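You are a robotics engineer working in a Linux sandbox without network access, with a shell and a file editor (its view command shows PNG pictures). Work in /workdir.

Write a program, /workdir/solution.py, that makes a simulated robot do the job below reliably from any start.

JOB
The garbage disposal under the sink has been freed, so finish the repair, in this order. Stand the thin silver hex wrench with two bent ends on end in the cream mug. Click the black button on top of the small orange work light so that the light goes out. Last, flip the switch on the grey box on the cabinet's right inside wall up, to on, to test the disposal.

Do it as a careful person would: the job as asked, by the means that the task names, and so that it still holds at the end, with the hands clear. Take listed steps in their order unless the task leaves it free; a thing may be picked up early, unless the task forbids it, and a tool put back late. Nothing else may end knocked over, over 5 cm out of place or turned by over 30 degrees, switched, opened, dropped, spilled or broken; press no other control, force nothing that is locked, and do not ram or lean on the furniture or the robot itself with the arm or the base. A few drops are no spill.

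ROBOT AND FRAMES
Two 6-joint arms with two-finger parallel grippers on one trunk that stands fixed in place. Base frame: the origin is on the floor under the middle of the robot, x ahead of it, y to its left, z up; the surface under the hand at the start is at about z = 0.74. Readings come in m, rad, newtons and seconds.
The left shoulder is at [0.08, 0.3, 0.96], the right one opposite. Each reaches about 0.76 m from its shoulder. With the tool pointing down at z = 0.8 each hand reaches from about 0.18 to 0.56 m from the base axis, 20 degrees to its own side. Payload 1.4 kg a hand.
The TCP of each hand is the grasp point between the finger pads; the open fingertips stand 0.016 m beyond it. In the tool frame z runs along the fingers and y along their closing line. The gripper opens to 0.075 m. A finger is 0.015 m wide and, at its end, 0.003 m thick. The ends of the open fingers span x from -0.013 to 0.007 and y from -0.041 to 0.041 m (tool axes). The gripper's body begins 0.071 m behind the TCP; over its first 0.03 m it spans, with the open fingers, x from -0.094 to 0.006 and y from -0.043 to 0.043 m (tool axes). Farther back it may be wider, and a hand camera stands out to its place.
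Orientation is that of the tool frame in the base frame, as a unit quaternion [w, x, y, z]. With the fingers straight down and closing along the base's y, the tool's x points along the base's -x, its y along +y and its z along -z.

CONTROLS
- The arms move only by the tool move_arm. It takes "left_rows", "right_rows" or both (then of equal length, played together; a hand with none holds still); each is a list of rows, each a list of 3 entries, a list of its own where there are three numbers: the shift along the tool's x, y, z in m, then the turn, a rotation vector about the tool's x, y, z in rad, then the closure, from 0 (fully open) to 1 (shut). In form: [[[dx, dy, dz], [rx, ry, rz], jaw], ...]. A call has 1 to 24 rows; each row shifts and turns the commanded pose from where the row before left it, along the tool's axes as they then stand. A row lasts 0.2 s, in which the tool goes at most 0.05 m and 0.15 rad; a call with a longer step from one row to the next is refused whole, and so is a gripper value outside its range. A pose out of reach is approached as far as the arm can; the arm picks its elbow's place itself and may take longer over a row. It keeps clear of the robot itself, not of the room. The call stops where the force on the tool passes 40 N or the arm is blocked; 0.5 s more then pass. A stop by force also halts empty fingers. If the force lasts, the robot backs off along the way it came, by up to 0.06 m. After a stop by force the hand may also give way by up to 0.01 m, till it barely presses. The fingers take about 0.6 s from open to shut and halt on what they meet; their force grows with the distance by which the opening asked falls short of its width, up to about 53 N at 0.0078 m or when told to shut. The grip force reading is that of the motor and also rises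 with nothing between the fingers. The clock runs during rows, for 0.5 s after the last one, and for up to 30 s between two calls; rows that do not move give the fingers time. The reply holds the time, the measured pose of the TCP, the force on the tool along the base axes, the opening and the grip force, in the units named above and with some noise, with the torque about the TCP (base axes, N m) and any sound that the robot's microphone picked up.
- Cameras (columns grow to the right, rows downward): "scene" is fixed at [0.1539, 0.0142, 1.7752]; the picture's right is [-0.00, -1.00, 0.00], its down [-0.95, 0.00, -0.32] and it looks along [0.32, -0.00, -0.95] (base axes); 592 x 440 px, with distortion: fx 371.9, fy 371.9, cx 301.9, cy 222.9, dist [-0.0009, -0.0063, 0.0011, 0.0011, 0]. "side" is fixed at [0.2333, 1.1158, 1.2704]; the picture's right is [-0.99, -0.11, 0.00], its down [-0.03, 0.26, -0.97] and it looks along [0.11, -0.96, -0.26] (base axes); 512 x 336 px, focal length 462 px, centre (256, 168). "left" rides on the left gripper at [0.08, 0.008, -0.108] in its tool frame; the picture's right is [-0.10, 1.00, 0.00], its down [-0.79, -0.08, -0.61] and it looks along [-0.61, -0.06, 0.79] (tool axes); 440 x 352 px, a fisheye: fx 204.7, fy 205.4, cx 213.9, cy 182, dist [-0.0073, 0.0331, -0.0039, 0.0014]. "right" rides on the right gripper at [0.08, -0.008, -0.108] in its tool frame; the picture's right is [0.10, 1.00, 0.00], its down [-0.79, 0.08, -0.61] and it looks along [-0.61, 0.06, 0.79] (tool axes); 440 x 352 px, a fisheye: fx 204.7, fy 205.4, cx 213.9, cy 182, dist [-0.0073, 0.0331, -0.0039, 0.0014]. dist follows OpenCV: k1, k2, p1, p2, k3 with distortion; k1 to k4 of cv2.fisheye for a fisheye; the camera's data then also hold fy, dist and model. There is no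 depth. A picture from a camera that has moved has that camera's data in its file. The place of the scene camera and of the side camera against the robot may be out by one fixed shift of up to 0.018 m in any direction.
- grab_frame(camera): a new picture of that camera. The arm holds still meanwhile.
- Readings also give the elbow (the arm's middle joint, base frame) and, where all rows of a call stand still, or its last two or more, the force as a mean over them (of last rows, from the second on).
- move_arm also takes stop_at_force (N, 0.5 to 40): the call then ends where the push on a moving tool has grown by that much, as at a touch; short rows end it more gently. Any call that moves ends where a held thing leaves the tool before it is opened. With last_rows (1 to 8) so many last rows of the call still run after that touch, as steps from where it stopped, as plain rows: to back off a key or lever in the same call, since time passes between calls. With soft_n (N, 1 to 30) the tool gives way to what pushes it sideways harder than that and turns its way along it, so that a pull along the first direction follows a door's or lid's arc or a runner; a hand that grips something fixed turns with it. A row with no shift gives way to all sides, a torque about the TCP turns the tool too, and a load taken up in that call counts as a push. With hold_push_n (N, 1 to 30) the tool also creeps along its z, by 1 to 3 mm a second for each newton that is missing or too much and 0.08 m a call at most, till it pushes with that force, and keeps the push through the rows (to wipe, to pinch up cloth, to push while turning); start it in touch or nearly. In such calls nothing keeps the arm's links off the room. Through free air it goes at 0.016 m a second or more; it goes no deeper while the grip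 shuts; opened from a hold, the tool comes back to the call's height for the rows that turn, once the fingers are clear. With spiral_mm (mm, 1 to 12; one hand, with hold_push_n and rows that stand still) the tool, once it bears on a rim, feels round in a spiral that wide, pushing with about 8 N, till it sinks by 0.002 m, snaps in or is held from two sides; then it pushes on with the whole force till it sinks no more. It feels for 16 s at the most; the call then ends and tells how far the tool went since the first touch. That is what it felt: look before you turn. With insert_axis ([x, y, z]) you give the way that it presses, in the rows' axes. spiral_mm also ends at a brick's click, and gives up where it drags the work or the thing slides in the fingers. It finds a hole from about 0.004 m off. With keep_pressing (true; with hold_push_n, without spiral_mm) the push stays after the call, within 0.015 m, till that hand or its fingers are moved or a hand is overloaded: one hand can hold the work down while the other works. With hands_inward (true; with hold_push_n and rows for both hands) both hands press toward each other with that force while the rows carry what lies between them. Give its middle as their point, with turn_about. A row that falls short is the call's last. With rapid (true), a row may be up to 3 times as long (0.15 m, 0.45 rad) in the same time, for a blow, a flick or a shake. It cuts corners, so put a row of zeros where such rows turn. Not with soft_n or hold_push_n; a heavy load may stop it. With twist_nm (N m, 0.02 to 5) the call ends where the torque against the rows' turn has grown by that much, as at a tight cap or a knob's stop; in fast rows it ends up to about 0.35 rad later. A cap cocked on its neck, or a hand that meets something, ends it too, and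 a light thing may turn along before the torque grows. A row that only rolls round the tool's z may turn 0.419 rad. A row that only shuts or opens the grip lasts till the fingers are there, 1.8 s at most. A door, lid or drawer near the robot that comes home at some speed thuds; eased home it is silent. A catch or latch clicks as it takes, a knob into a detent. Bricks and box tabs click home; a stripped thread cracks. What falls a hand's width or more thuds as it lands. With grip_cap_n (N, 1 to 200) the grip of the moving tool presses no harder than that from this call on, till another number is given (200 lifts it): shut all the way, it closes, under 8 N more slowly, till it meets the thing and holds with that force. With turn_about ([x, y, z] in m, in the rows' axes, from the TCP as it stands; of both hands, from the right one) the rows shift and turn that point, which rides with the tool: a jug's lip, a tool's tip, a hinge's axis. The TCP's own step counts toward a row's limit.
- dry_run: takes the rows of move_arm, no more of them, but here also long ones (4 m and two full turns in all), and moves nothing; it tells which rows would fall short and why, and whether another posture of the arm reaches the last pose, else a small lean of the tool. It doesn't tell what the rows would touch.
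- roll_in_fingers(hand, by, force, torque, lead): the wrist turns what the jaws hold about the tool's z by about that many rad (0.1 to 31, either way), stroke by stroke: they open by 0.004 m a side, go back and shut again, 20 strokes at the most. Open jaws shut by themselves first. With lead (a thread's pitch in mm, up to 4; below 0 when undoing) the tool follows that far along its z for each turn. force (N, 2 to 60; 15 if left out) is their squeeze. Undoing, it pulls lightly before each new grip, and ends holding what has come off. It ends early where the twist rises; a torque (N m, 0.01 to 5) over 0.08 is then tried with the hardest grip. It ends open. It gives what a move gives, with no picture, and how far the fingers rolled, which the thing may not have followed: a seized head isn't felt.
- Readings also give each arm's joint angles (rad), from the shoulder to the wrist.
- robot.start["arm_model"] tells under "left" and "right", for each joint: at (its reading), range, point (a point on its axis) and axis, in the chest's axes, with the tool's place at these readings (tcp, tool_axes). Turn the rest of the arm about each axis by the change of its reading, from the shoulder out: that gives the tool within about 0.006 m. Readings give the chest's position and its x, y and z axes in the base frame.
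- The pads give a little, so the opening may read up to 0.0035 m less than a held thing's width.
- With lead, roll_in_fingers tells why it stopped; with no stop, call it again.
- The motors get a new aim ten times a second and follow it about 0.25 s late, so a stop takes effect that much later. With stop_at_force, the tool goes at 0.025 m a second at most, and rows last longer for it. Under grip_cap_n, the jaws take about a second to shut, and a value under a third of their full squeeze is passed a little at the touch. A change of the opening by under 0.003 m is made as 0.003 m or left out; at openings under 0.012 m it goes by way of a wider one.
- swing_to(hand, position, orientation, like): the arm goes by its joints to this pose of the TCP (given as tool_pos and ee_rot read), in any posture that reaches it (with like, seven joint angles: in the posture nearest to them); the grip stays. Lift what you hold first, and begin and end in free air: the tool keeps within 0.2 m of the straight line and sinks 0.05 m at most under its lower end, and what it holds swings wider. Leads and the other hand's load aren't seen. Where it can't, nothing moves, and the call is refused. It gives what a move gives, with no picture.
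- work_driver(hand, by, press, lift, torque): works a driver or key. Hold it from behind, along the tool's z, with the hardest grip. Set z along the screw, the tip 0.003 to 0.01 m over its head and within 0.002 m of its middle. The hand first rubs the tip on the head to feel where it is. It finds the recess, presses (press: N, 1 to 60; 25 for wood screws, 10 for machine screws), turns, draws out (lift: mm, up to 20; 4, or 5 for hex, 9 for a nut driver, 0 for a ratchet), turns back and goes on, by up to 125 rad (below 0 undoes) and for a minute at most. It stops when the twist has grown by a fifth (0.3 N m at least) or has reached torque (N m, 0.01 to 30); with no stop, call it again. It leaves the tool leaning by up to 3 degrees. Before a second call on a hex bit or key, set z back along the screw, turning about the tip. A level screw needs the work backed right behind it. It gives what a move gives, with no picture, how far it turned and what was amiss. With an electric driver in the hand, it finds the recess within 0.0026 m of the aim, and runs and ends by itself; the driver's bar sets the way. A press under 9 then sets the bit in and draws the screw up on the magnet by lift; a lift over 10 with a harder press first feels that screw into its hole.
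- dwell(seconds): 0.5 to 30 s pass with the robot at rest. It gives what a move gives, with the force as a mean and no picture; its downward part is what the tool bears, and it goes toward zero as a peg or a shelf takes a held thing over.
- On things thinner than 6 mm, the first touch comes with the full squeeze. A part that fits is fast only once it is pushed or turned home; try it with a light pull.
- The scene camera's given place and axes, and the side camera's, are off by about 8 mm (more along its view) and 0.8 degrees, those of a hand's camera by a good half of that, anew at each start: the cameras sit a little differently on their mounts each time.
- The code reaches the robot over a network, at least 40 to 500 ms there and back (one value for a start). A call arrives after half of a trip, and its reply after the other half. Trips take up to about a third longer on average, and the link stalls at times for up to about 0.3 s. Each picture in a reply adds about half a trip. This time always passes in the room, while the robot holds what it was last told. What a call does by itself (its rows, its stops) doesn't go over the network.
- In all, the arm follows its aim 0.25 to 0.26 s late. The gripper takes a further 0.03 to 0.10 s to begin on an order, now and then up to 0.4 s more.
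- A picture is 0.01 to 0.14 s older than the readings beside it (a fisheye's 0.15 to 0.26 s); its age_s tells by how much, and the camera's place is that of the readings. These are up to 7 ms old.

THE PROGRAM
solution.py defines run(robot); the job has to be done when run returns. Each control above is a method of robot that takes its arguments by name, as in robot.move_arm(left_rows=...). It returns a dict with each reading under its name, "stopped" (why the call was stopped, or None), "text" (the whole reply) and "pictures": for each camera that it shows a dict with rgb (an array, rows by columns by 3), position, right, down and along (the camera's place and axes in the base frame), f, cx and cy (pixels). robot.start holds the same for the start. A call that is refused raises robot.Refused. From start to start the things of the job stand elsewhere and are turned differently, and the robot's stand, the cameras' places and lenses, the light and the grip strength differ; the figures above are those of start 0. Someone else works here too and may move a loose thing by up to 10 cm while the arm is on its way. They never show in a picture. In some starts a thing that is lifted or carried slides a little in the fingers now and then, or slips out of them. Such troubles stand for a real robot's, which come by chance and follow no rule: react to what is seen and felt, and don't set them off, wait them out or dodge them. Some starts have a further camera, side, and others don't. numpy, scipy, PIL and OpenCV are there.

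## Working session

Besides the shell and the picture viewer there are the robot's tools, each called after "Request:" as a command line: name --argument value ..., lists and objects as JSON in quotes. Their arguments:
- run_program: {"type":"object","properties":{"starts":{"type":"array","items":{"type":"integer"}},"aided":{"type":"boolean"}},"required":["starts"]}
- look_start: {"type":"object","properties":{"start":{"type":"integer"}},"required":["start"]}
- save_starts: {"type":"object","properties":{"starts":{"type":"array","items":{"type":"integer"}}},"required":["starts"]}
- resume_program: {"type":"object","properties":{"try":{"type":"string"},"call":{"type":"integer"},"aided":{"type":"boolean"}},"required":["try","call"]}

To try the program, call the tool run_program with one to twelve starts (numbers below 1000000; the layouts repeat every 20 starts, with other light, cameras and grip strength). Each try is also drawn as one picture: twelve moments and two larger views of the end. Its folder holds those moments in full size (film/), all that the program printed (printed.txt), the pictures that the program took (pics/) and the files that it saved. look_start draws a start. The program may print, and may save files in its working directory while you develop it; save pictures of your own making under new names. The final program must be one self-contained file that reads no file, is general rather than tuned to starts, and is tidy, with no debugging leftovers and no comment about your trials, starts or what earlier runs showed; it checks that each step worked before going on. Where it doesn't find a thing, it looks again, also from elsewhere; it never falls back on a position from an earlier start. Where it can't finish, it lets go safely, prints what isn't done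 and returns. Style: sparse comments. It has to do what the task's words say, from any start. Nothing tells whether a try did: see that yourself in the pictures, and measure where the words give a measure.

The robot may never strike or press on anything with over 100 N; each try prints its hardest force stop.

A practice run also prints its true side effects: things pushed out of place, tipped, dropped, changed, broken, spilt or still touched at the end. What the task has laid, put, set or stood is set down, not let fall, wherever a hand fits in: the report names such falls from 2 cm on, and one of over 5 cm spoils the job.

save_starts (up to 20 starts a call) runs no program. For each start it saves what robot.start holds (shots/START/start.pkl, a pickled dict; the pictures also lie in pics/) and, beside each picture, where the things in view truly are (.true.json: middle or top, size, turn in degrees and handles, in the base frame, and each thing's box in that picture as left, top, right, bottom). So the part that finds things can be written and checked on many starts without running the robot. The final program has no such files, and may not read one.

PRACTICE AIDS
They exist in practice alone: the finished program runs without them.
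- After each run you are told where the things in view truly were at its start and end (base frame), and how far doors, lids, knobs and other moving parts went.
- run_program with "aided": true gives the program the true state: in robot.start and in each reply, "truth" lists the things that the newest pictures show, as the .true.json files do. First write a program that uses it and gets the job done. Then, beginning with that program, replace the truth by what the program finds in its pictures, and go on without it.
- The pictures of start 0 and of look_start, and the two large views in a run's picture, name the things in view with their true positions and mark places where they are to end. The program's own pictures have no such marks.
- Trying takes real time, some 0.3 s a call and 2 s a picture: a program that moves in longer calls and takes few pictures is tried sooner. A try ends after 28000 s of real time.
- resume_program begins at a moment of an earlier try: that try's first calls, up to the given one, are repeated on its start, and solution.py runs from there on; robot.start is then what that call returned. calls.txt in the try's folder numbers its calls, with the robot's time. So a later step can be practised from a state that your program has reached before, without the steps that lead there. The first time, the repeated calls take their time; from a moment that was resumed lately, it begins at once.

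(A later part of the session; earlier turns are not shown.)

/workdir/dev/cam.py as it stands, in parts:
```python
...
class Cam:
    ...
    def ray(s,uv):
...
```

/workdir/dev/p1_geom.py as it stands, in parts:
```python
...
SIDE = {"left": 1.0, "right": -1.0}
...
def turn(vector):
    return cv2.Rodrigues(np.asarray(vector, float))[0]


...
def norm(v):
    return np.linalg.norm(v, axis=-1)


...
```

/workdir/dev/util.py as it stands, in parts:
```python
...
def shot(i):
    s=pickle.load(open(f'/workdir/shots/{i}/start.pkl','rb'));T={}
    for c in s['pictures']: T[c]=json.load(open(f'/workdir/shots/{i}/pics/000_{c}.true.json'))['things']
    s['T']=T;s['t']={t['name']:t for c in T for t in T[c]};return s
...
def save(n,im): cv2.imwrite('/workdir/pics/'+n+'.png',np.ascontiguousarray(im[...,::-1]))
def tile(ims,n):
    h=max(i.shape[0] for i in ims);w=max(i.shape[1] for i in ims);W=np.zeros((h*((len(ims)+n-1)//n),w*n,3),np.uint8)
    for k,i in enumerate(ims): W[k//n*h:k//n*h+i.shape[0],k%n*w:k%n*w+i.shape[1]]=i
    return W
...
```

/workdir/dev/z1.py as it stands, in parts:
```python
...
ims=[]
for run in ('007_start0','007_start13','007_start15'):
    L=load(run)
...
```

```bash
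cd /workdir/dev; cat > z2.py <<'E'
from util import *
ims=[]
for i in range(0,12):
    s=shot(i)
    for h in ('left','right'):
        cam=Cam(s['pictures'][h])
        im=s['pictures'][h]['rgb'][145:215,135:295]
        ims.append(cv2.resize(np.uint8(255*(im/255.)**0.7),None,fx=2.7,fy=2.7,interpolation=cv2.INTER_CUBIC))
        if i<4: print(i,h,{k:v for k,v in s['pictures'][h].items() if k!='rgb'}, s[h+'_opening'])
save('o',tile(ims,4))
E
python z2.py
```

```text
0 left {'position': array([0.3182, 0.3097, 0.993 ]), 'right': array([ 0.0958,  0.9954, -0.0066]), 'down': array([ 0.7842, -0.0714,  0.6163]), 'along': array([ 0.613 , -0.0641, -0.7874]), 'f': 204.7, 'cx': 213.9, 'cy': 182.0, 'fy': 205.4, 'dist': array([-0.0073,  0.0331, -0.0039,  0.0014]), 'model': 'fisheye', 'age_s': 0.193} 0.075
0 right {'position': array([ 0.3173, -0.3081,  0.9925]), 'right': array([-0.1022,  0.9947,  0.0079]), 'down': array([0.7851, 0.0758, 0.6148]), 'along': array([ 0.6109,  0.069 , -0.7887]), 'f': 204.7, 'cx': 213.9, 'cy': 182.0, 'fy': 205.4, 'dist': array([-0.0073,  0.0331, -0.0039,  0.0014]), 'model': 'fisheye', 'age_s': 0.252} 0.075
1 left {'position': array([0.3175, 0.3072, 0.993 ]), 'right': array([ 0.1028,  0.9947, -0.0084]), 'down': array([ 0.7864, -0.0761,  0.613 ]), 'along': array([ 0.6091, -0.0697, -0.79  ]), 'f': 204.7, 'cx': 213.9, 'cy': 182.0, 'fy': 205.4, 'dist': array([-0.0073,  0.0331, -0.0039,  0.0014]), 'model': 'fisheye', 'age_s': 0.194} 0.075
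1 right {'position': array([ 0.3188, -0.3065,  0.9827]), 'right': array([-0.108 ,  0.9942,  0.0041]), 'down': array([0.7817, 0.0824, 0.6182]), 'along': array([ 0.6143,  0.07  , -0.786 ]), 'f': 204.7, 'cx': 213.9, 'cy': 182.0, 'fy': 205.4, 'dist': array([-0.0073,  0.0331, -0.0039,  0.0014]), 'model': 'fisheye', 'age_s': 0.186} 0.075
2 left {'position': array([0.3167, 0.307 , 0.9927]), 'right': array([ 0.1066,  0.9943, -0.0064]), 'down': array([ 0.7838, -0.0801,  0.6159]), 'along': array([ 0.6118, -0.0708, -0.7879]), 'f': 204.7, 'cx': 213.9, 'cy': 182.0, 'fy': 205.4, 'dist': array([-0.0073,  0.0331, -0.0039,  0.0014]), 'model': 'fisheye', 'age_s': 0.186} 0.075
2 right {'position': array([ 0.3148, -0.3102,  0.9943]), 'right': array([-0.0988,  0.9951, -0.0071]), 'down': array([0.7938, 0.0831, 0.6025]), 'along': array([ 0.6001,  0.0538, -0.7981]), 'f': 204.7, 'cx': 213.9, 'cy': 182.0, 'fy': 205.4, 'dist': array([-0.0073,  0.0331, -0.0039,  0.0014]), 'model': 'fisheye', 'age_s': 0.243} 0.075
3 left {'position': array([0.3171, 0.3076, 0.9933]), 'right': array([0.1055, 0.9944, 0.006 ]), 'down': array([ 0.7842, -0.0869,  0.6143]), 'along': array([ 0.6114, -0.0602, -0.7891]), 'f': 204.7, 'cx': 213.9, 'cy': 182.0, 'fy': 205.4, 'dist': array([-0.0073,  0.0331, -0.0039,  0.0014]), 'model': 'fisheye', 'age_s': 0.242} 0.075
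3 right {'position': array([ 0.3174, -0.3082,  0.9924]), 'right': array([-0.1053,  0.9944, -0.0062]), 'down': array([0.784 , 0.0869, 0.6147]), 'along': array([ 0.6118,  0.0599, -0.7887]), 'f': 204.7, 'cx': 213.9, 'cy': 182.0, 'fy': 205.4, 'dist': array([-0.0073,  0.0331, -0.0039,  0.0014]), 'model': 'fisheye', 'age_s': 0.194} 0.075
```

View /workdir/pics/o.png

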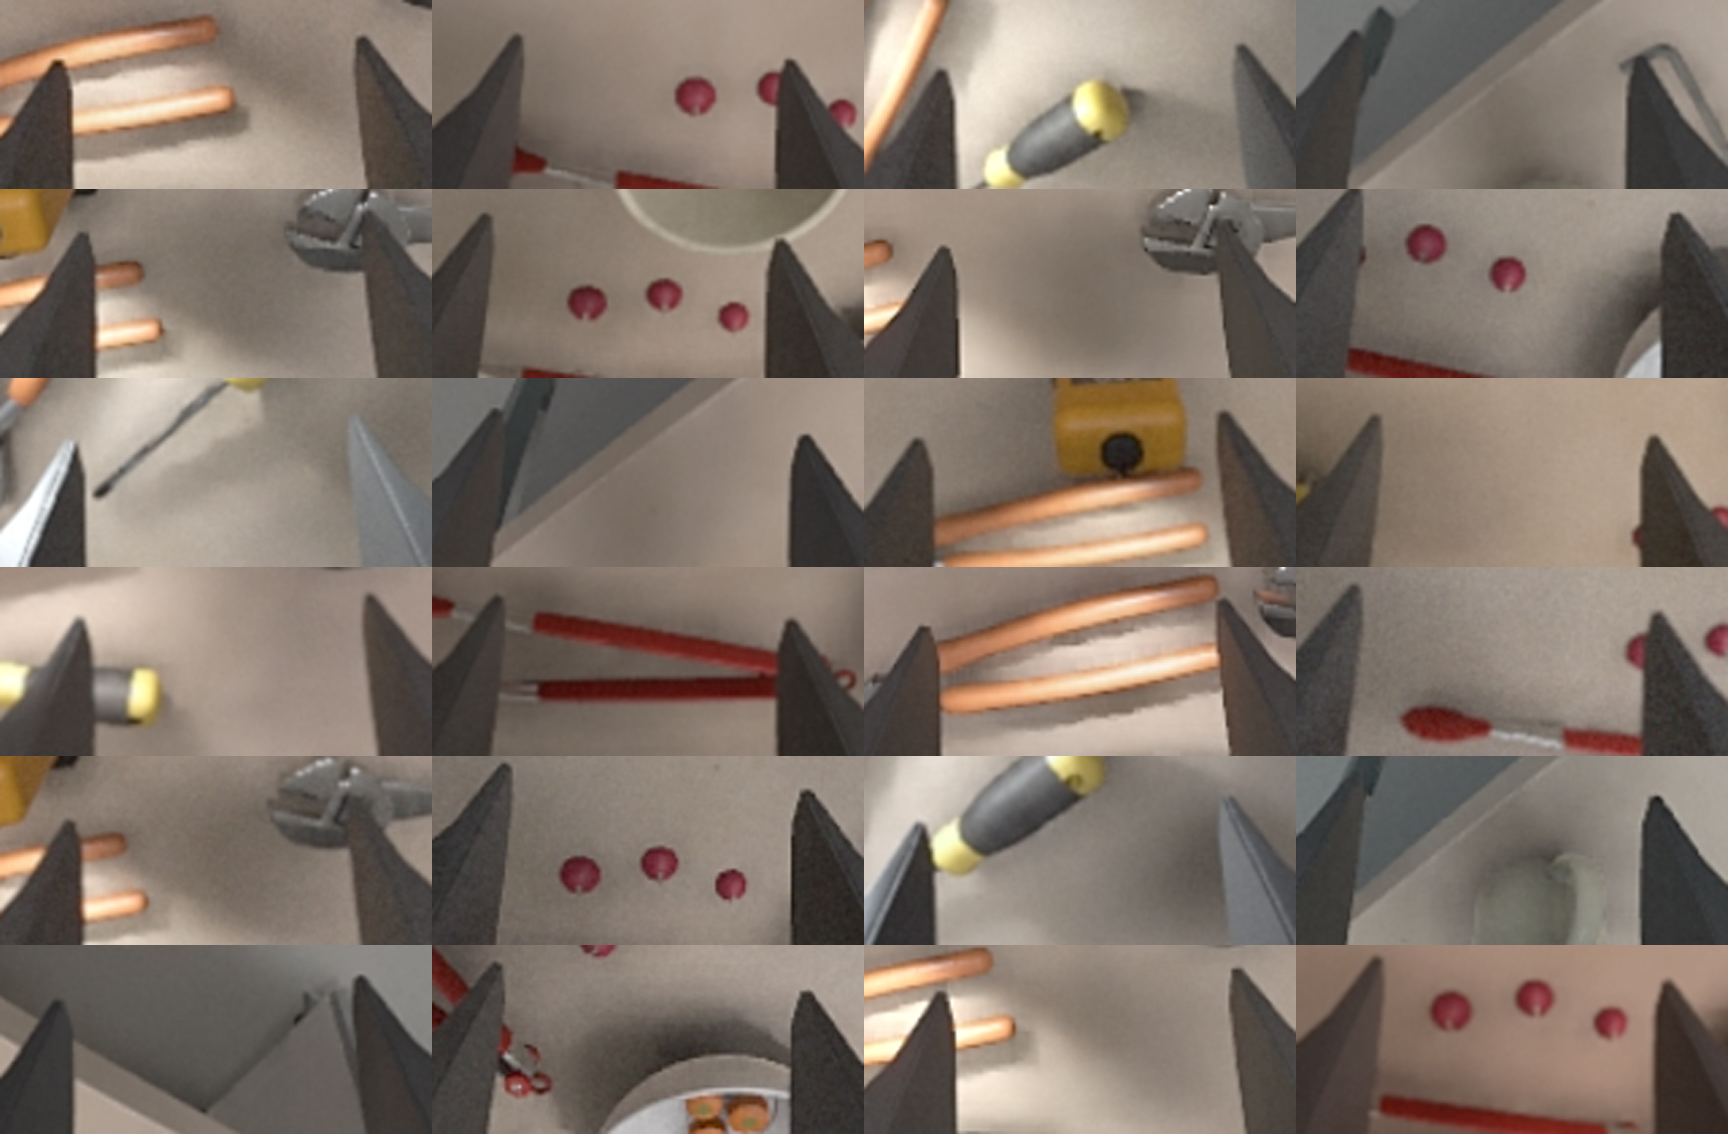

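```bash
cd /workdir/dev; cat > z3.py <<'E'
from util import *
ims=[]
for i,h in ((5,'right'),(0,'right'),(4,'left'),(1,'left')):
    s=shot(i)
    im=s['pictures'][h]['rgb'][140:330,70:360]
    ims.append(cv2.resize(np.uint8(255*(im/255.)**0.6),None,fx=3,fy=3,interpolation=cv2.INTER_CUBIC))
save('o',tile(ims,2))
print(sorted(set((round(shot(i)['pictures']['left']['f'],1),round(shot(i)['pictures']['left']['cx'],1),round(shot(i)['pictures']['left']['cy'],1),shot(i)['pictures']['left']['rgb'].shape,shot(i)['pictures']['left']['model']) for i in range(60))))
print(sorted(set((round(shot(i)['pictures']['scene']['f'],1),round(shot(i)['pictures']['scene']['cx'],1),round(shot(i)['pictures']['scene']['cy'],1),shot(i)['pictures']['scene']['rgb'].shape) for i in range(60))))
E
python z3.py
```

```text
[(204.7, 213.9, 182.0, (352, 440, 3), 'fisheye')]
[(299.7, 301.9, 222.9, (440, 592, 3)), (304.7, 301.9, 222.9, (440, 592, 3)), (307.2, 301.9, 222.9, (440, 592, 3)), (307.4, 301.9, 222.9, (440, 592, 3)), (315.8, 301.9, 222.9, (440, 592, 3)), (317.5, 301.9, 222.9, (440, 592, 3)), (338.1, 301.9, 222.9, (440, 592, 3)), (340.0, 301.9, 222.9, (440, 592, 3)), (342.0, 301.9, 222.9, (440, 592, 3)), (343.4, 301.9, 222.9, (440, 592, 3)), (345.2, 301.9, 222.9, (440, 592, 3)), (348.9, 301.9, 222.9, (440, 592, 3)), (351.7, 301.9, 222.9, (440, 592, 3)), (352.3, 301.9, 222.9, (440, 592, 3)), (354.4, 301.9, 222.9, (440, 592, 3)), (354.9, 301.9, 222.9, (440, 592, 3)), (355.1, 301.9, 222.9, (440, 592, 3)), (356.4, 301.9, 222.9, (440, 592, 3)), (368.7, 301.9, 222.9, (440, 592, 3)), (370.3, 301.9, 222.9, (440, 592, 3)), (371.5, 301.9, 222.9, (440, 592, 3)), (371.9, 301.9, 222.9, (440, 592, 3)), (372.7, 301.9, 222.9, (440, 592, 3)), (374.3, 301.9, 222.9, (440, 592, 3)), (378.1, 301.9, 222.9, (440, 592, 3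)), (378.6, 301.9, 222.9, (440, 592, 3)), (382.0, 301.9, 222.9, (440, 592, 3)), (384.2, 301.9, 222.9, (440, 592, 3)), (387.7, 301.9, 222.9, (440, 592, 3)), (388.4, 301.9, 222.9, (440, 592, 3)), (389.5, 301.9, 222.9, (440, 592, 3)), (390.1, 301.9, 222.9, (440, 592, 3)), (392.9, 301.9, 222.9, (440, 592, 3)), (395.7, 301.9, 222.9, (440, 592, 3)), (401.0, 301.9, 222.9, (440, 592, 3)), (410.0, 301.9, 222.9, (440, 592, 3)), (412.6, 301.9, 222.9, (440, 592, 3)), (413.1, 301.9, 222.9, (440, 592, 3)), (417.9, 301.9, 222.9, (440, 592, 3)), (428.3, 301.9, 222.9, (440, 592, 3)), (430.2, 301.9, 222.9, (440, 592, 3)), (433.8, 301.9, 222.9, (440, 592, 3)), (434.3, 301.9, 222.9, (440, 592, 3)), (437.7, 301.9, 222.9, (440, 592, 3)), (448.3, 301.9, 222.9, (440, 592, 3)), (451.4, 301.9, 222.9, (440, 592, 3)), (466.0, 301.9, 222.9, (440, 592, 3)), (470.4, 301.9, 222.9, (440, 592, 3)), (485.5, 301.9, 222.9, (440, 592, 3)), (504.1, 301.9, 222.9, (440, 592, 3)), (525.1, 301.9, 222.9, (440, 592, 3)), (526.4, 301.9, 222.9, (440, 592, 3)), (529.5, 301.9, 222.9, (440, 592, 3)), (531.6, 301.9, 222.9, (440, 592, 3)), (542.1, 301.9, 222.9, (440, 592, 3)), (573.3, 301.9, 222.9, (440, 592, 3)), (596.4, 301.9, 222.9, (440, 592, 3)), (605.1, 301.9, 222.9, (440, 592, 3))]
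```

View /workdir/pics/o.png

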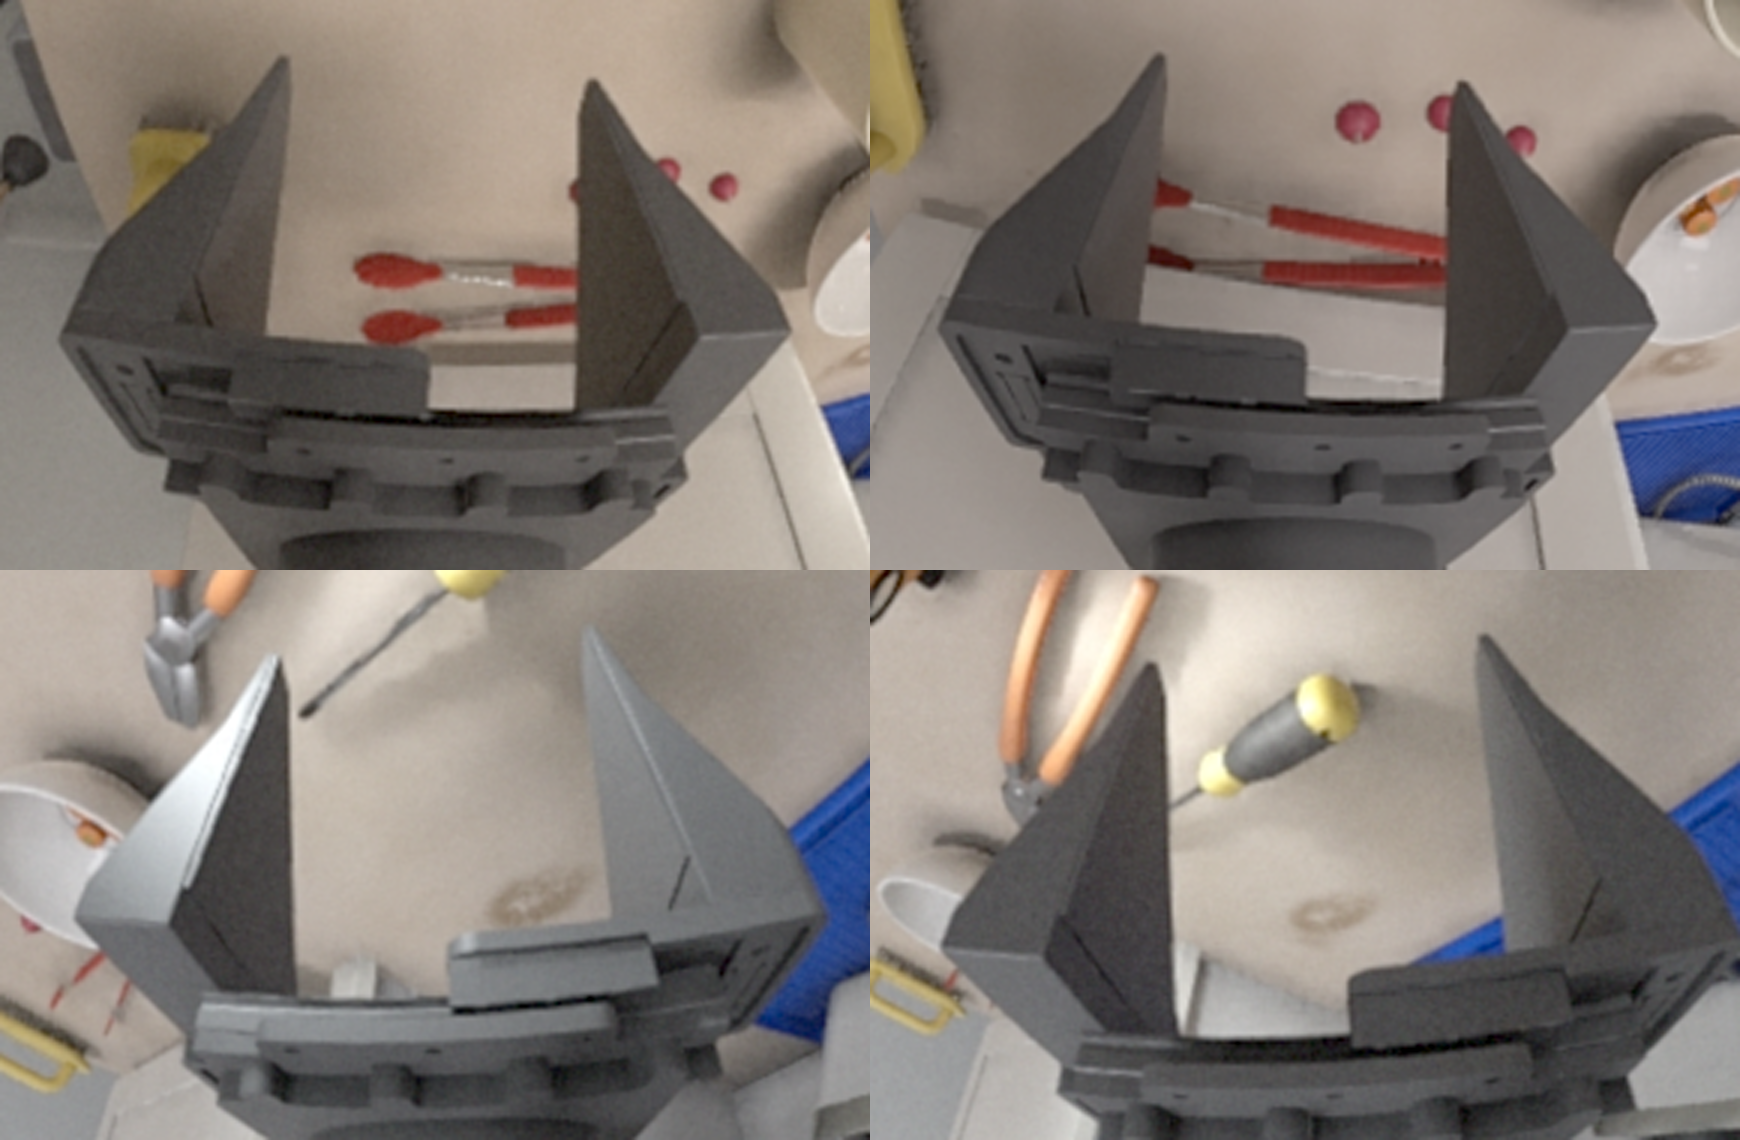

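```bash
cd /workdir/dev; cat > p2a_view.py <<'E'


# ---------------------------------------------------------------- pictures

class View:
    """A picture with its camera."""

    def __init__(self, picture):
        self.rgb = np.asarray(picture["rgb"], np.uint8)
        self.p = np.array(picture["position"], float)
        u, _, v = np.linalg.svd(np.array([picture["right"], picture["down"], picture["along"]], float).T)
        self.frame = u @ v
        self.focal = np.array([picture["f"], picture.get("fy", picture["f"])])
        self.centre = np.array([picture["cx"], picture["cy"]])
        self.fisheye = picture.get("model") == "fisheye"
        self.dist = np.array(picture.get("dist", np.zeros(5)), float)
        self.log = np.log(self.rgb.astype(np.float32) + 12)
        smooth = cv2.GaussianBlur(self.log, (0, 0), 0.7)
        self.slopes = [np.gradient(smooth, axis=axis) for axis in (1, 0)]

    def pix(self, points):
        local = (np.asarray(points, float) - self.p) @ self.frame
        x, y, z, k = local[..., 0], local[..., 1], local[..., 2], self.dist
        if self.fisheye:
            r = np.hypot(x, y) + 1e-12
            angle = np.arctan2(r, z)
            s = np.minimum(angle * angle, 2.5)
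            gain = angle * (1 + s * (k[0] + s * (k[1] + s * (k[2] + s * k[3])))) / r
            x, y = x * gain, y * gain
        else:
            x, y = x / np.maximum(z, 1e-3), y / np.maximum(z, 1e-3)
            s = np.minimum(x * x + y * y, 1.5)
            gain = 1 + s * (k[0] + s * (k[1] + s * k[4]))
            x, y = (x * gain + 2 * k[2] * x * y + k[3] * (s + 2 * x * x),
                    y * gain + 2 * k[3] * x * y + k[2] * (s + 2 * y * y))
        return np.stack([x, y], -1) * self.focal + self.centre

    def inside(self, pixels, margin=2):
        ok = ((pixels >= margin) & (pixels <= np.array(self.rgb.shape[1::-1]) - 1 - margin)).all(-1)
        return ok & (norm(pixels - self.centre) < self.focal[0] * 1.03 - margin) if self.fisheye else ok

    def contrast(self, strokes):
        """Signed slope of each colour across short strokes (..., point, xyz), as a mean along each."""
        pixels = self.pix(strokes)
        along = pixels[..., -1, :] - pixels[..., 0, :]
        along /= norm(along)[..., None] + 1e-9
        dx, dy = (sample(slope, pixels).mean(-2) for slope in self.slopes)
        return (dx * along[..., 1:] - dy * along[..., :1]) * self.inside(pixels).all(-1)[..., None]

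    def edginess(self, strokes, full=0.05):
        """From 0 to 1 for each stroke: how clearly it lies on an edge."""
        slope = np.sqrt((self.contrast(strokes) ** 2).mean(-1))
        return slope / (slope + full)


def sample(image, pixels):
    flat = np.asarray(pixels, np.float32).reshape(-1, 2)
    grid = np.resize(flat, (len(flat) // 1024 + 1, 1024, 2))
    values = cv2.remap(image, grid, None, cv2.INTER_LINEAR, borderMode=cv2.BORDER_REPLICATE)
    return values.reshape((-1,) + image.shape[2:])[:len(flat)].reshape(pixels.shape[:-1] + image.shape[2:])


def strokes(corners, length):
    """A line through the corners, cut into strokes of three points."""
    corners = np.asarray(corners, float)
    parts = [np.linspace(a, b, 6 * max(1, round(norm(b - a) / length)) + 1)[1::2] for a, b in zip(corners, corners[1:])]
    return np.concatenate(parts).reshape(-1, 3, corners.shape[1])


def moved(points, steps):
    """The points turned and shifted by each row of steps (shift, rotation vector)."""
    frames = Rotation.from_rotvec(steps[:, 3:6]).as_matrix()
    flat = points.reshape(-1, 3) @ frames.transpose(0, 2, 1) + steps[:, None, :3]
    return flat.reshape((len(steps),) + points.shape)


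def climb(score, start, spread, rounds=16, count=160):
    """The best parameters near start and their score, by a narrowing random search."""
    rng = np.random.default_rng(1)
    best = np.array(start, float)
    mean, cover = best, np.diag(np.square(spread))
    for _ in range(rounds):
        tries = np.vstack([best, mean, rng.multivariate_normal(mean, cover, count, method="eigh")])
        values = score(tries)
        top = tries[np.argsort(-values)[:count // 8]]
        cover = 0.3 * cover + 0.7 * (top - mean).T @ (top - mean) / len(top)
        best, mean = top[0], top.mean(0)
    return best, values.max()


def grid(*axes):
    return np.stack(np.meshgrid(*axes, indexing="ij"), -1).reshape(-1, len(axes))
E
cat > lib.py <<'E'
import pickle,json,sys,time,glob,os
from util import shot,cab,save,tile,truecam
from cam import Cam
def loadsrc(g,*parts):
    exec(''.join(open(f'/workdir/dev/{p}.py').read() for p in parts),g)
    g['np'].set_printoptions(precision=4,suppress=True,linewidth=200)
def load(run): return pickle.load(open(f'/workdir/runs/{run}/log.pkl','rb'))
import numpy as np,cv2
def draw(view,sets,sc=3,crop=None,g=0.7):
    im=cv2.resize(np.uint8(255*(view.rgb/255.)**g),None,fx=sc,fy=sc,interpolation=cv2.INTER_CUBIC)
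    for pts,col in sets:
        for u in view.pix(np.reshape(pts,(-1,3))): cv2.circle(im,tuple(np.int32(np.clip(((u+0.5)*sc-0.5)*16,-1e6,1e6)).tolist()),12,col,-1,cv2.LINE_AA,4)
    if crop is not None:
        (x,y),h=np.int32(crop[0]),crop[1];im=np.pad(im,((h*sc,h*sc),(h*sc,h*sc),(0,0)))
        x=int(np.clip(x,0,view.rgb.shape[1]));y=int(np.clip(y,0,view.rgb.shape[0]));im=im[y*sc:(y+2*h)*sc,x*sc:(x+2*h)*sc]
    return np.ascontiguousarray(im)
E
cat > t_fing.py <<'E'
from lib import *
loadsrc(globals(),'p1_geom','p2a_view')
def toolview(s,h):
    v=View(s['pictures'][h]);w,x,y,z=s[h+'_ee_rot'];F=Rotation.from_quat([x,y,z,w]).as_matrix();p=np.array(s[h+'_tool_pos'])
    v.p=F.T@(v.p-p);v.frame=F.T@v.frame;return v
S=[shot(i) for i in range(60)]
for h in SIDE:
    V=[toolview(s,h) for s in S];print(h,np.mean([v.p for v in V],0),np.std([v.p for v in V],0),np.mean([v.frame for v in V],0).T,np.std([v.frame for v in V],0).max())
s=S[0];v=toolview(s,'right');c=Cam(s['pictures']['right']);c.p,c.R=v.p,v.frame
def hit(px,ax,val):
    d=c.ray(np.array(px,float));return c.p+d*(val-c.p[ax])/d[ax]
P=lambda x,y:((x-870)/3+70-0.33,y/3+140-0.33)
for px in [(1445,390),(1447,250),(1449,130),(1456,90),(1462,82)]: print('in',hit(P(*px),1,0.0375))
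for px in [(1141,315),(1153,200),(1165,95),(1165,60),(1160,55)]: print('in',hit(P(*px),1,-0.0375))
for px in [(1462,82),(1470,88),(1510,160),(1565,225),(1640,292),(1655,325)]: print('out',hit(P(*px),0,0.006))
for px in [(1160,55),(1153,60),(1112,120),(1050,180),(975,250),(942,325)]: print('out',hit(P(*px),0,0.006))
E
python t_fing.py
```

```text
left [ 0.0797  0.0078 -0.108 ] [0.0006 0.0005 0.0004] [[-0.0974  0.9952  0.0004]
 [-0.7872 -0.0768 -0.6119]
 [-0.609  -0.0599  0.7909]] 0.001284174216984527
right [ 0.0798 -0.0078 -0.1084] [0.0005 0.0005 0.0003] [[ 0.0977  0.9952  0.0002]
 [-0.7871  0.0774 -0.6119]
 [-0.609   0.0596  0.7909]] 0.0013241798476858189
in [-0.0431  0.0375 -0.0422]
in [-0.0257  0.0375 -0.014 ]
in [-0.0075  0.0375  0.0092]
in [0.0023 0.0375 0.0123]
in [0.0062 0.0375 0.0099]
in [-0.059  -0.0375 -0.0154]
in [-0.0419 -0.0375  0.0119]
in [-0.0232 -0.0375  0.0362]
in [-0.0124 -0.0375  0.038 ]
in [-0.0067 -0.0375  0.0315]
out [0.006  0.0377 0.0103]
out [0.006  0.0391 0.008 ]
out [ 0.006   0.0422 -0.0174]
out [ 0.006   0.0488 -0.0353]
out [ 0.006   0.0591 -0.0514]
out [ 0.006   0.0593 -0.0586]
out [ 0.006  -0.0331  0.0109]
out [ 0.006  -0.0343  0.0086]
out [ 0.006  -0.0381 -0.0144]
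out [ 0.006  -0.0452 -0.0329]
out [ 0.006  -0.053  -0.0507]
out [ 0.006  -0.053  -0.0656]
```

```bash
cd /workdir/dev; cat > t_fing2.py <<'E'
exec(open('t_fing.py').read().split("for h in SIDE:")[0])
V=[toolview(s,h) for s in S[:40] for h in SIDE]
# inner (x,z)*4, outer (y,z)*5
m=np.array([-0.049,-0.032,-0.032,-0.004,-0.0135,0.0195,-0.003,0.021,0.003,0.017, 0.0015,0.016,0.0048,-0.012,0.0115,-0.031,0.0205,-0.047,0.0205,-0.058])
cuts=[3,3,1,1, 4,3,3,1]
def model(m):
    I=np.c_[m[0:10:2],np.zeros(5),m[1:10:2]];O=np.c_[np.full(5,0.006),m[10::2],m[11::2]]
    out=[]
    for a,b,n in zip(list(I[:-1])+list(O[:-1]),list(I[1:])+list(O[1:]),cuts): out.append(np.linspace(a,b,6*n+1)[1::2])
    out.append(np.linspace(I[-1],O[0],7)[1::2])
    f=np.concatenate(out).reshape(-1,3,3)+[0,0.0375,0]
    return np.vstack([f,f*[1,-1,1]])
C=np.array([0,0,0.0])
sig=np.array([.004,.004,.004,.008,.008,.008])
def fit(v,M,x0=None):
    sc=lambda X:v.edginess(moved(M,X)).mean(1)-0.002*((X/sig)**2).sum(1)
    if x0 is None:
        G=np.c_[grid(*[np.arange(-.012,.0121,.0015)]*3),np.zeros((17**3,3))];x0=G[sc(G).argmax()]
    return climb(sc,x0,[.001]*3+[.005]*3,12,120)
X=[None]*len(V)
for it in range(6):
    M=model(m);R=[fit(v,M,x if it>2 else None) for v,x in zip(V,X)];X=np.array([r[0] for r in R]);val=np.array([r[1] for r in R])
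    print(it,val.mean(),val.min(),'mean',X.mean(0),'sd',X.std(0),flush=True)
    X-=np.median(X,0)
    def sc(ms):
        Ms=np.array([model(a) for a in ms]);return np.mean([v.edginess(moved(Ms,x[None])[0]).mean(1) for v,x in zip(V,X)],0)-0.0005*(((ms-m)/0.003)**2).sum(1)
    m,b=climb(sc,m,[0.002]*20,14,120);print(b,m.round(4).tolist(),flush=True)
pickle.dump((m,X),open('fing.pkl','wb'))
M=model(m);o=np.argsort(val)
save('o',tile([draw(V[k],[(moved(M,X[k][None]),(0,255,0))],2)[280:540,160:700] for k in list(o[:9])+list(o[-3:])],3))
E
time python t_fing2.py
```

```text
0 0.7575948116584993 0.542755088686425 mean [ 0.0041 -0.0001 -0.0065  0.0013 -0.0065 -0.0002] sd [0.0037 0.0026 0.0041 0.0044 0.0039 0.003 ]
0.7716738725994471 [-0.0449, -0.0375, -0.0232, -0.0113, -0.0083, 0.0132, 0.0014, 0.0162, -0.0002, 0.0166, 0.0025, 0.0167, 0.0073, -0.0094, 0.0127, -0.024, 0.0212, -0.0443, 0.0245, -0.0534]
1 0.8148744858599217 0.666444217855758 mean [ 0.0001  0.     -0.0019  0.0009 -0.0018 -0.0004] sd [0.0041 0.0025 0.0043 0.0027 0.0022 0.0023]
0.8164378980189465 [-0.0417, -0.0382, -0.0239, -0.0121, -0.0074, 0.0126, 0.0016, 0.0145, -0.0002, 0.0149, 0.0025, 0.0166, 0.0073, -0.0101, 0.0132, -0.0254, 0.0216, -0.0453, 0.0244, -0.0543]
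2 0.8189785931842678 0.6657832992754791 mean [-0.0002  0.     -0.0007  0.0009 -0.0008 -0.0004] sd [0.0042 0.0025 0.0043 0.0028 0.0022 0.002 ]
0.8171774830565796 [-0.041, -0.0381, -0.024, -0.0127, -0.0066, 0.0124, 0.0015, 0.0142, -0.0008, 0.0146, 0.0025, 0.0165, 0.0074, -0.0102, 0.0134, -0.0256, 0.0215, -0.0447, 0.0244, -0.0534]
3 0.8196842965862816 0.6673380375835654 mean [-0.0004  0.     -0.0004  0.0009  0.0001 -0.0005] sd [0.0042 0.0025 0.0042 0.0027 0.002  0.0021]
0.8198118691638896 [-0.04, -0.0376, -0.0244, -0.0124, -0.0062, 0.0123, 0.0015, 0.0142, -0.0006, 0.0146, 0.0024, 0.0166, 0.0076, -0.0111, 0.0133, -0.0256, 0.0216, -0.0451, 0.0241, -0.0529]
4 0.8204489894078062 0.6684337605241017 mean [-0.0003  0.     -0.0005  0.001  -0.     -0.0007] sd [0.0041 0.0025 0.0042 0.0027 0.002  0.0019]
0.820359172400977 [-0.0398, -0.0375, -0.0245, -0.0123, -0.0059, 0.0125, 0.0015, 0.0143, -0.0005, 0.0148, 0.0024, 0.0165, 0.0076, -0.0111, 0.0134, -0.0256, 0.0217, -0.0454, 0.0242, -0.0526]
5 0.8206021060867268 0.6688109359695954 mean [-0.0003  0.     -0.0005  0.0009  0.     -0.0006] sd [0.0042 0.0025 0.0043 0.0027 0.0021 0.0021]
0.8209743652288228 [-0.0396, -0.0371, -0.0245, -0.0123, -0.0059, 0.0128, 0.0016, 0.0144, -0.0005, 0.0147, 0.0024, 0.0166, 0.0077, -0.0111, 0.0134, -0.0255, 0.0218, -0.0453, 0.0242, -0.0526]
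real	2m7.838s
user	1m55.977s
sys	0m14.191s
```

View /workdir/pics/o.png

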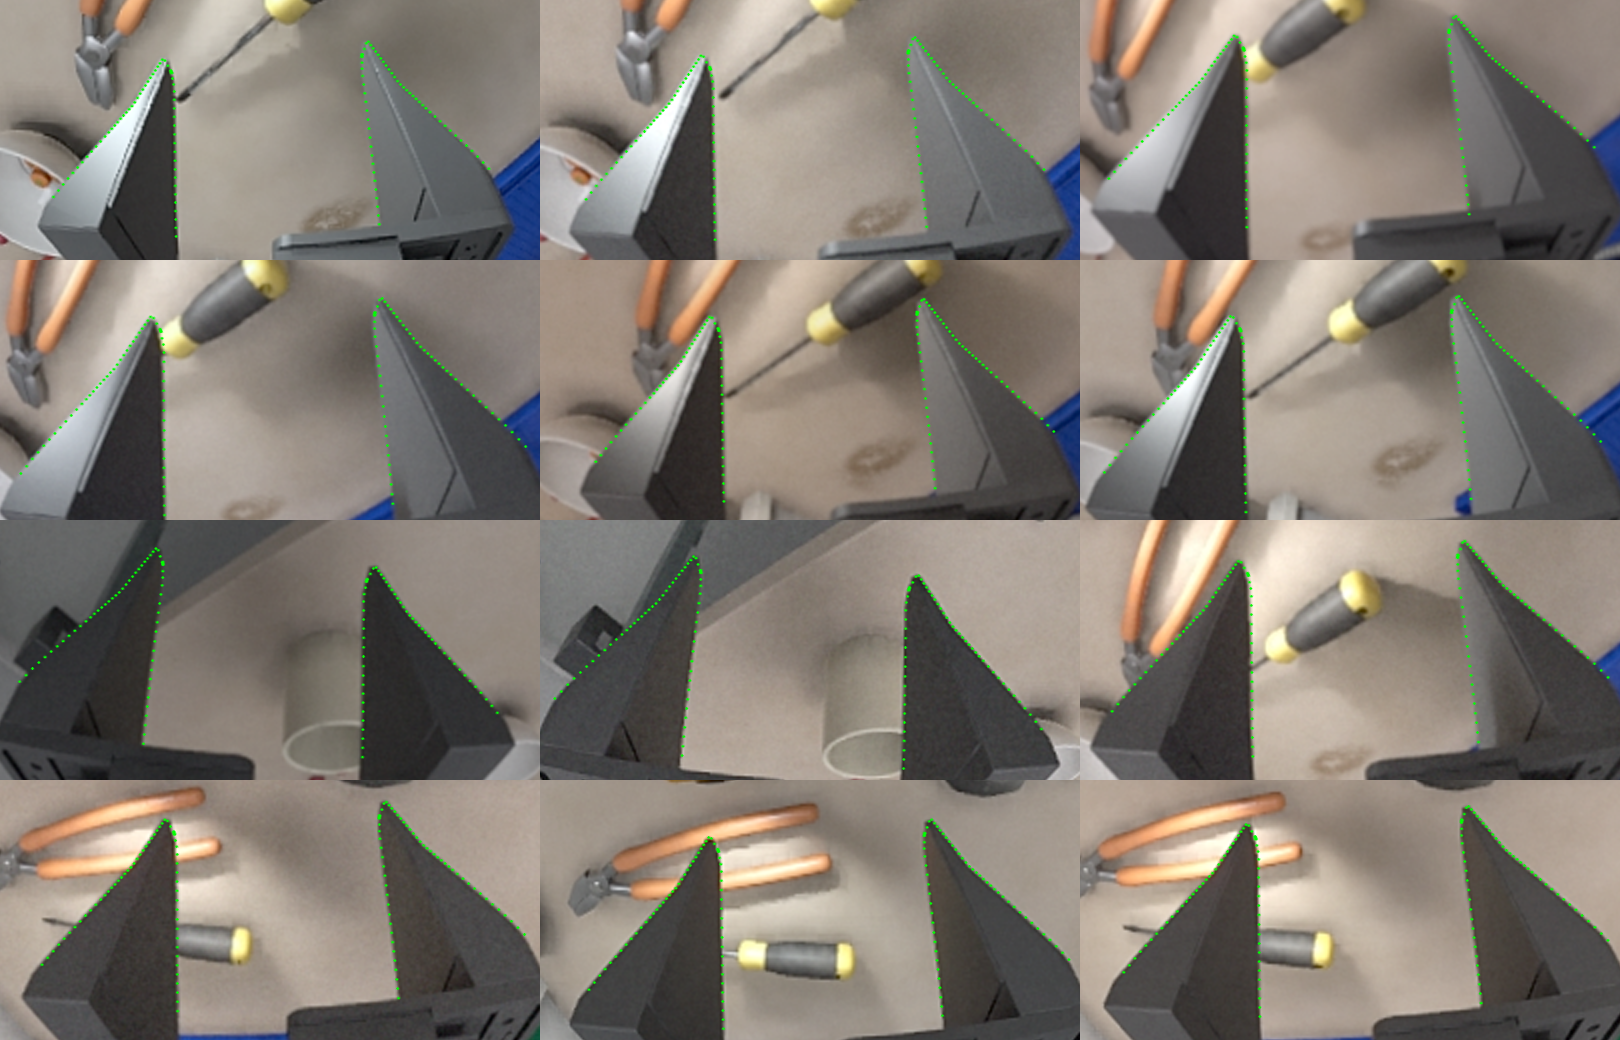

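```bash
cd /workdir/dev; cat >> p2a_view.py <<'E'


FINGER = strokes([[-0.0396, 0, -0.0371], [-0.0245, 0, -0.0123], [-0.0059, 0, 0.0128], [0.0016, 0, 0.0144],
                  [0.006, 0.0024, 0.0166], [0.006, 0.0077, -0.0111], [0.006, 0.0134, -0.0255],
                  [0.006, 0.0218, -0.0453]], 0.008)


class HandEye:
    """A hand's camera, set true on the outline of the open fingers."""
    SPREAD = np.array([0.003, 0.003, 0.006, 0.008, 0.008, 0.008])

    def __init__(self, picture, p, frame):
        view = View(picture)
        self.p, self.frame = frame.T @ (view.p - p), frame.T @ view.frame
        self.error = np.zeros(6)
        self.shots = []

    def learn(self, picture, opening):
        view = View(picture)
        view.p, view.frame = np.zeros(3), np.eye(3)
        finger = FINGER + [0, opening / 2, 0]
        self.shots.append((view, (np.vstack([finger, finger * [1, -1, 1]]) - self.p) @ self.frame))

        def score(steps):
            fit = np.mean([v.edginess(moved(outline, steps)).mean(1) for v, outline in self.shots], 0)
            return fit - 0.002 * ((steps / self.SPREAD) ** 2).sum(1)

        across = np.arange(-0.009, 0.0091, 0.001)
        steps = grid(across, across, np.arange(-0.018, 0.0181, 0.003), [0], [0], [0])
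        self.error, value = climb(score, steps[score(steps).argmax()], [0.001, 0.001, 0.002] + [0.005] * 3)
        return value

    def view(self, picture):
        """The picture with its camera set true, and the tool pose at which it was taken."""
        view = View(picture)
        frame = view.frame @ self.frame.T
        view.tool = view.p - frame @ self.p, frame
        view.frame = view.frame @ turn(self.error[3:]).T
        view.p = view.p - view.frame @ self.error[:3]
        return view
E
cat >> lib.py <<'E'
def eyeof(g,s,h):
    w,x,y,z=s[h+'_ee_rot'];F=g['Rotation'].from_quat([x,y,z,w]).as_matrix()
    e=g['HandEye'](s['pictures'][h],np.array(s[h+'_tool_pos']),F);e.value=e.learn(s['pictures'][h],0.075);return e
def rect(view,o,ex,ey,n,m,step):
    a,b=np.meshgrid((np.arange(n)-(n-1)/2)*step,(np.arange(m)-(m-1)/2)*step)
    uv=view.pix(np.array(o)+a[...,None]*np.array(ex)+b[...,None]*np.array(ey)).astype(np.float32)
    return cv2.remap(view.rgb,uv[...,0],uv[...,1],cv2.INTER_CUBIC)
E
cat > t_plate.py <<'E'
from lib import *
loadsrc(globals(),'p1_geom','p2a_view')
W,H=0.036,0.058
def model(W,H): return strokes([[0,-W,H],[0,-W,-H],[0,W,-H],[0,W,H],[0,-W,H]],0.012)
ims=[];im2=[]
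for run,i in (('007_start0',0),('007_start13',13),('007_start15',15)):
    L=[e for e in load(run) if e['cam'] in SIDE and e['tag'] in('sw180','sw100','sw60','sw30','sw0')];s=shot(i);pv,ax=cab(s);t0=time.time()
    eye=eyeof(globals(),s,L[0]['cam']);print(eye.error,eye.value,time.time()-t0)
    M=model(W,H)@ax.T;x=np.zeros(6)
    for k,e in enumerate(L):
        v=eye.view(e['pic'])
        sc=lambda X:v.edginess(moved(M,X)+pv).mean(1)-0.004*((X[:,3:]/0.05)**2).sum(1)
        if k==0:
            G=grid(*[np.arange(-.03,.031,.003)]*3,[0],[0],[0]);x=G[sc(G).argmax()]
        x,val=climb(sc,x,[.003]*3+[.03]*3,25,300);print(e['tag'],x,round(val,3))
        ims.append(draw(v,[(moved(M,x[None])+pv,(0,255,0))],2,(v.pix(pv),85)))
        R=turn(x[3:])@ax;im2.append(np.uint8(255*(rect(v,pv+x[:3],-R[:,1],-R[:,2],340,480,0.0003)/255.)**0.7))
save('o',tile(ims,5));save('o2',tile(im2,5))
E
python t_plate.py
```

```text
[-0.0005  0.0028 -0.0035 -0.002   0.0008  0.0031] 0.8792806272162256 1.0137951374053955
sw180 [ 0.001  -0.0116  0.0169 -0.0189 -0.0094  0.0091] 0.666
sw100 [-0.0033 -0.0037  0.0125 -0.0208 -0.0184  0.0453] 0.669
sw60 [-0.0057 -0.0033  0.0087 -0.0323 -0.0547  0.0464] 0.655
sw30 [-0.0038 -0.0051  0.0063 -0.0425 -0.0592  0.0111] 0.627
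sw0 [-0.0013 -0.0072  0.0029  0.0048 -0.019  -0.0291] 0.496
[ 0.0036 -0.0001  0.0056 -0.0001  0.0014 -0.0041] 0.814510053441821 0.5163156986236572
sw180 [ 0.0027 -0.0008  0.0316  0.0966 -0.0211  0.0123] 0.747
sw100 [-0.0088 -0.0094  0.0242  0.0983  0.0241  0.0302] 0.77
sw60 [-0.0114 -0.012   0.0207  0.0988  0.0263  0.0234] 0.783
sw30 [-0.0057 -0.0115  0.0243  0.0834 -0.0322  0.0283] 0.747
sw0 [-0.0031 -0.0124  0.0239  0.0971 -0.0396  0.0365] 0.7
[ 0.0019  0.0027  0.0041 -0.0013  0.0014 -0.0011] 0.8727904792377583 0.6608171463012695
sw180 [ 0.0227 -0.0167 -0.0014  0.0054  0.0738 -0.0438] 0.714
sw100 [ 0.015  -0.0123 -0.0016  0.0093  0.082  -0.0326] 0.736
sw60 [ 0.0121 -0.0084 -0.0003  0.0009  0.0638 -0.0159] 0.761
sw30 [ 0.0101 -0.0078  0.0008 -0.0052  0.0451 -0.0198] 0.778
sw0 [ 0.0085 -0.007   0.0023 -0.008   0.0231 -0.0316] 0.742
```

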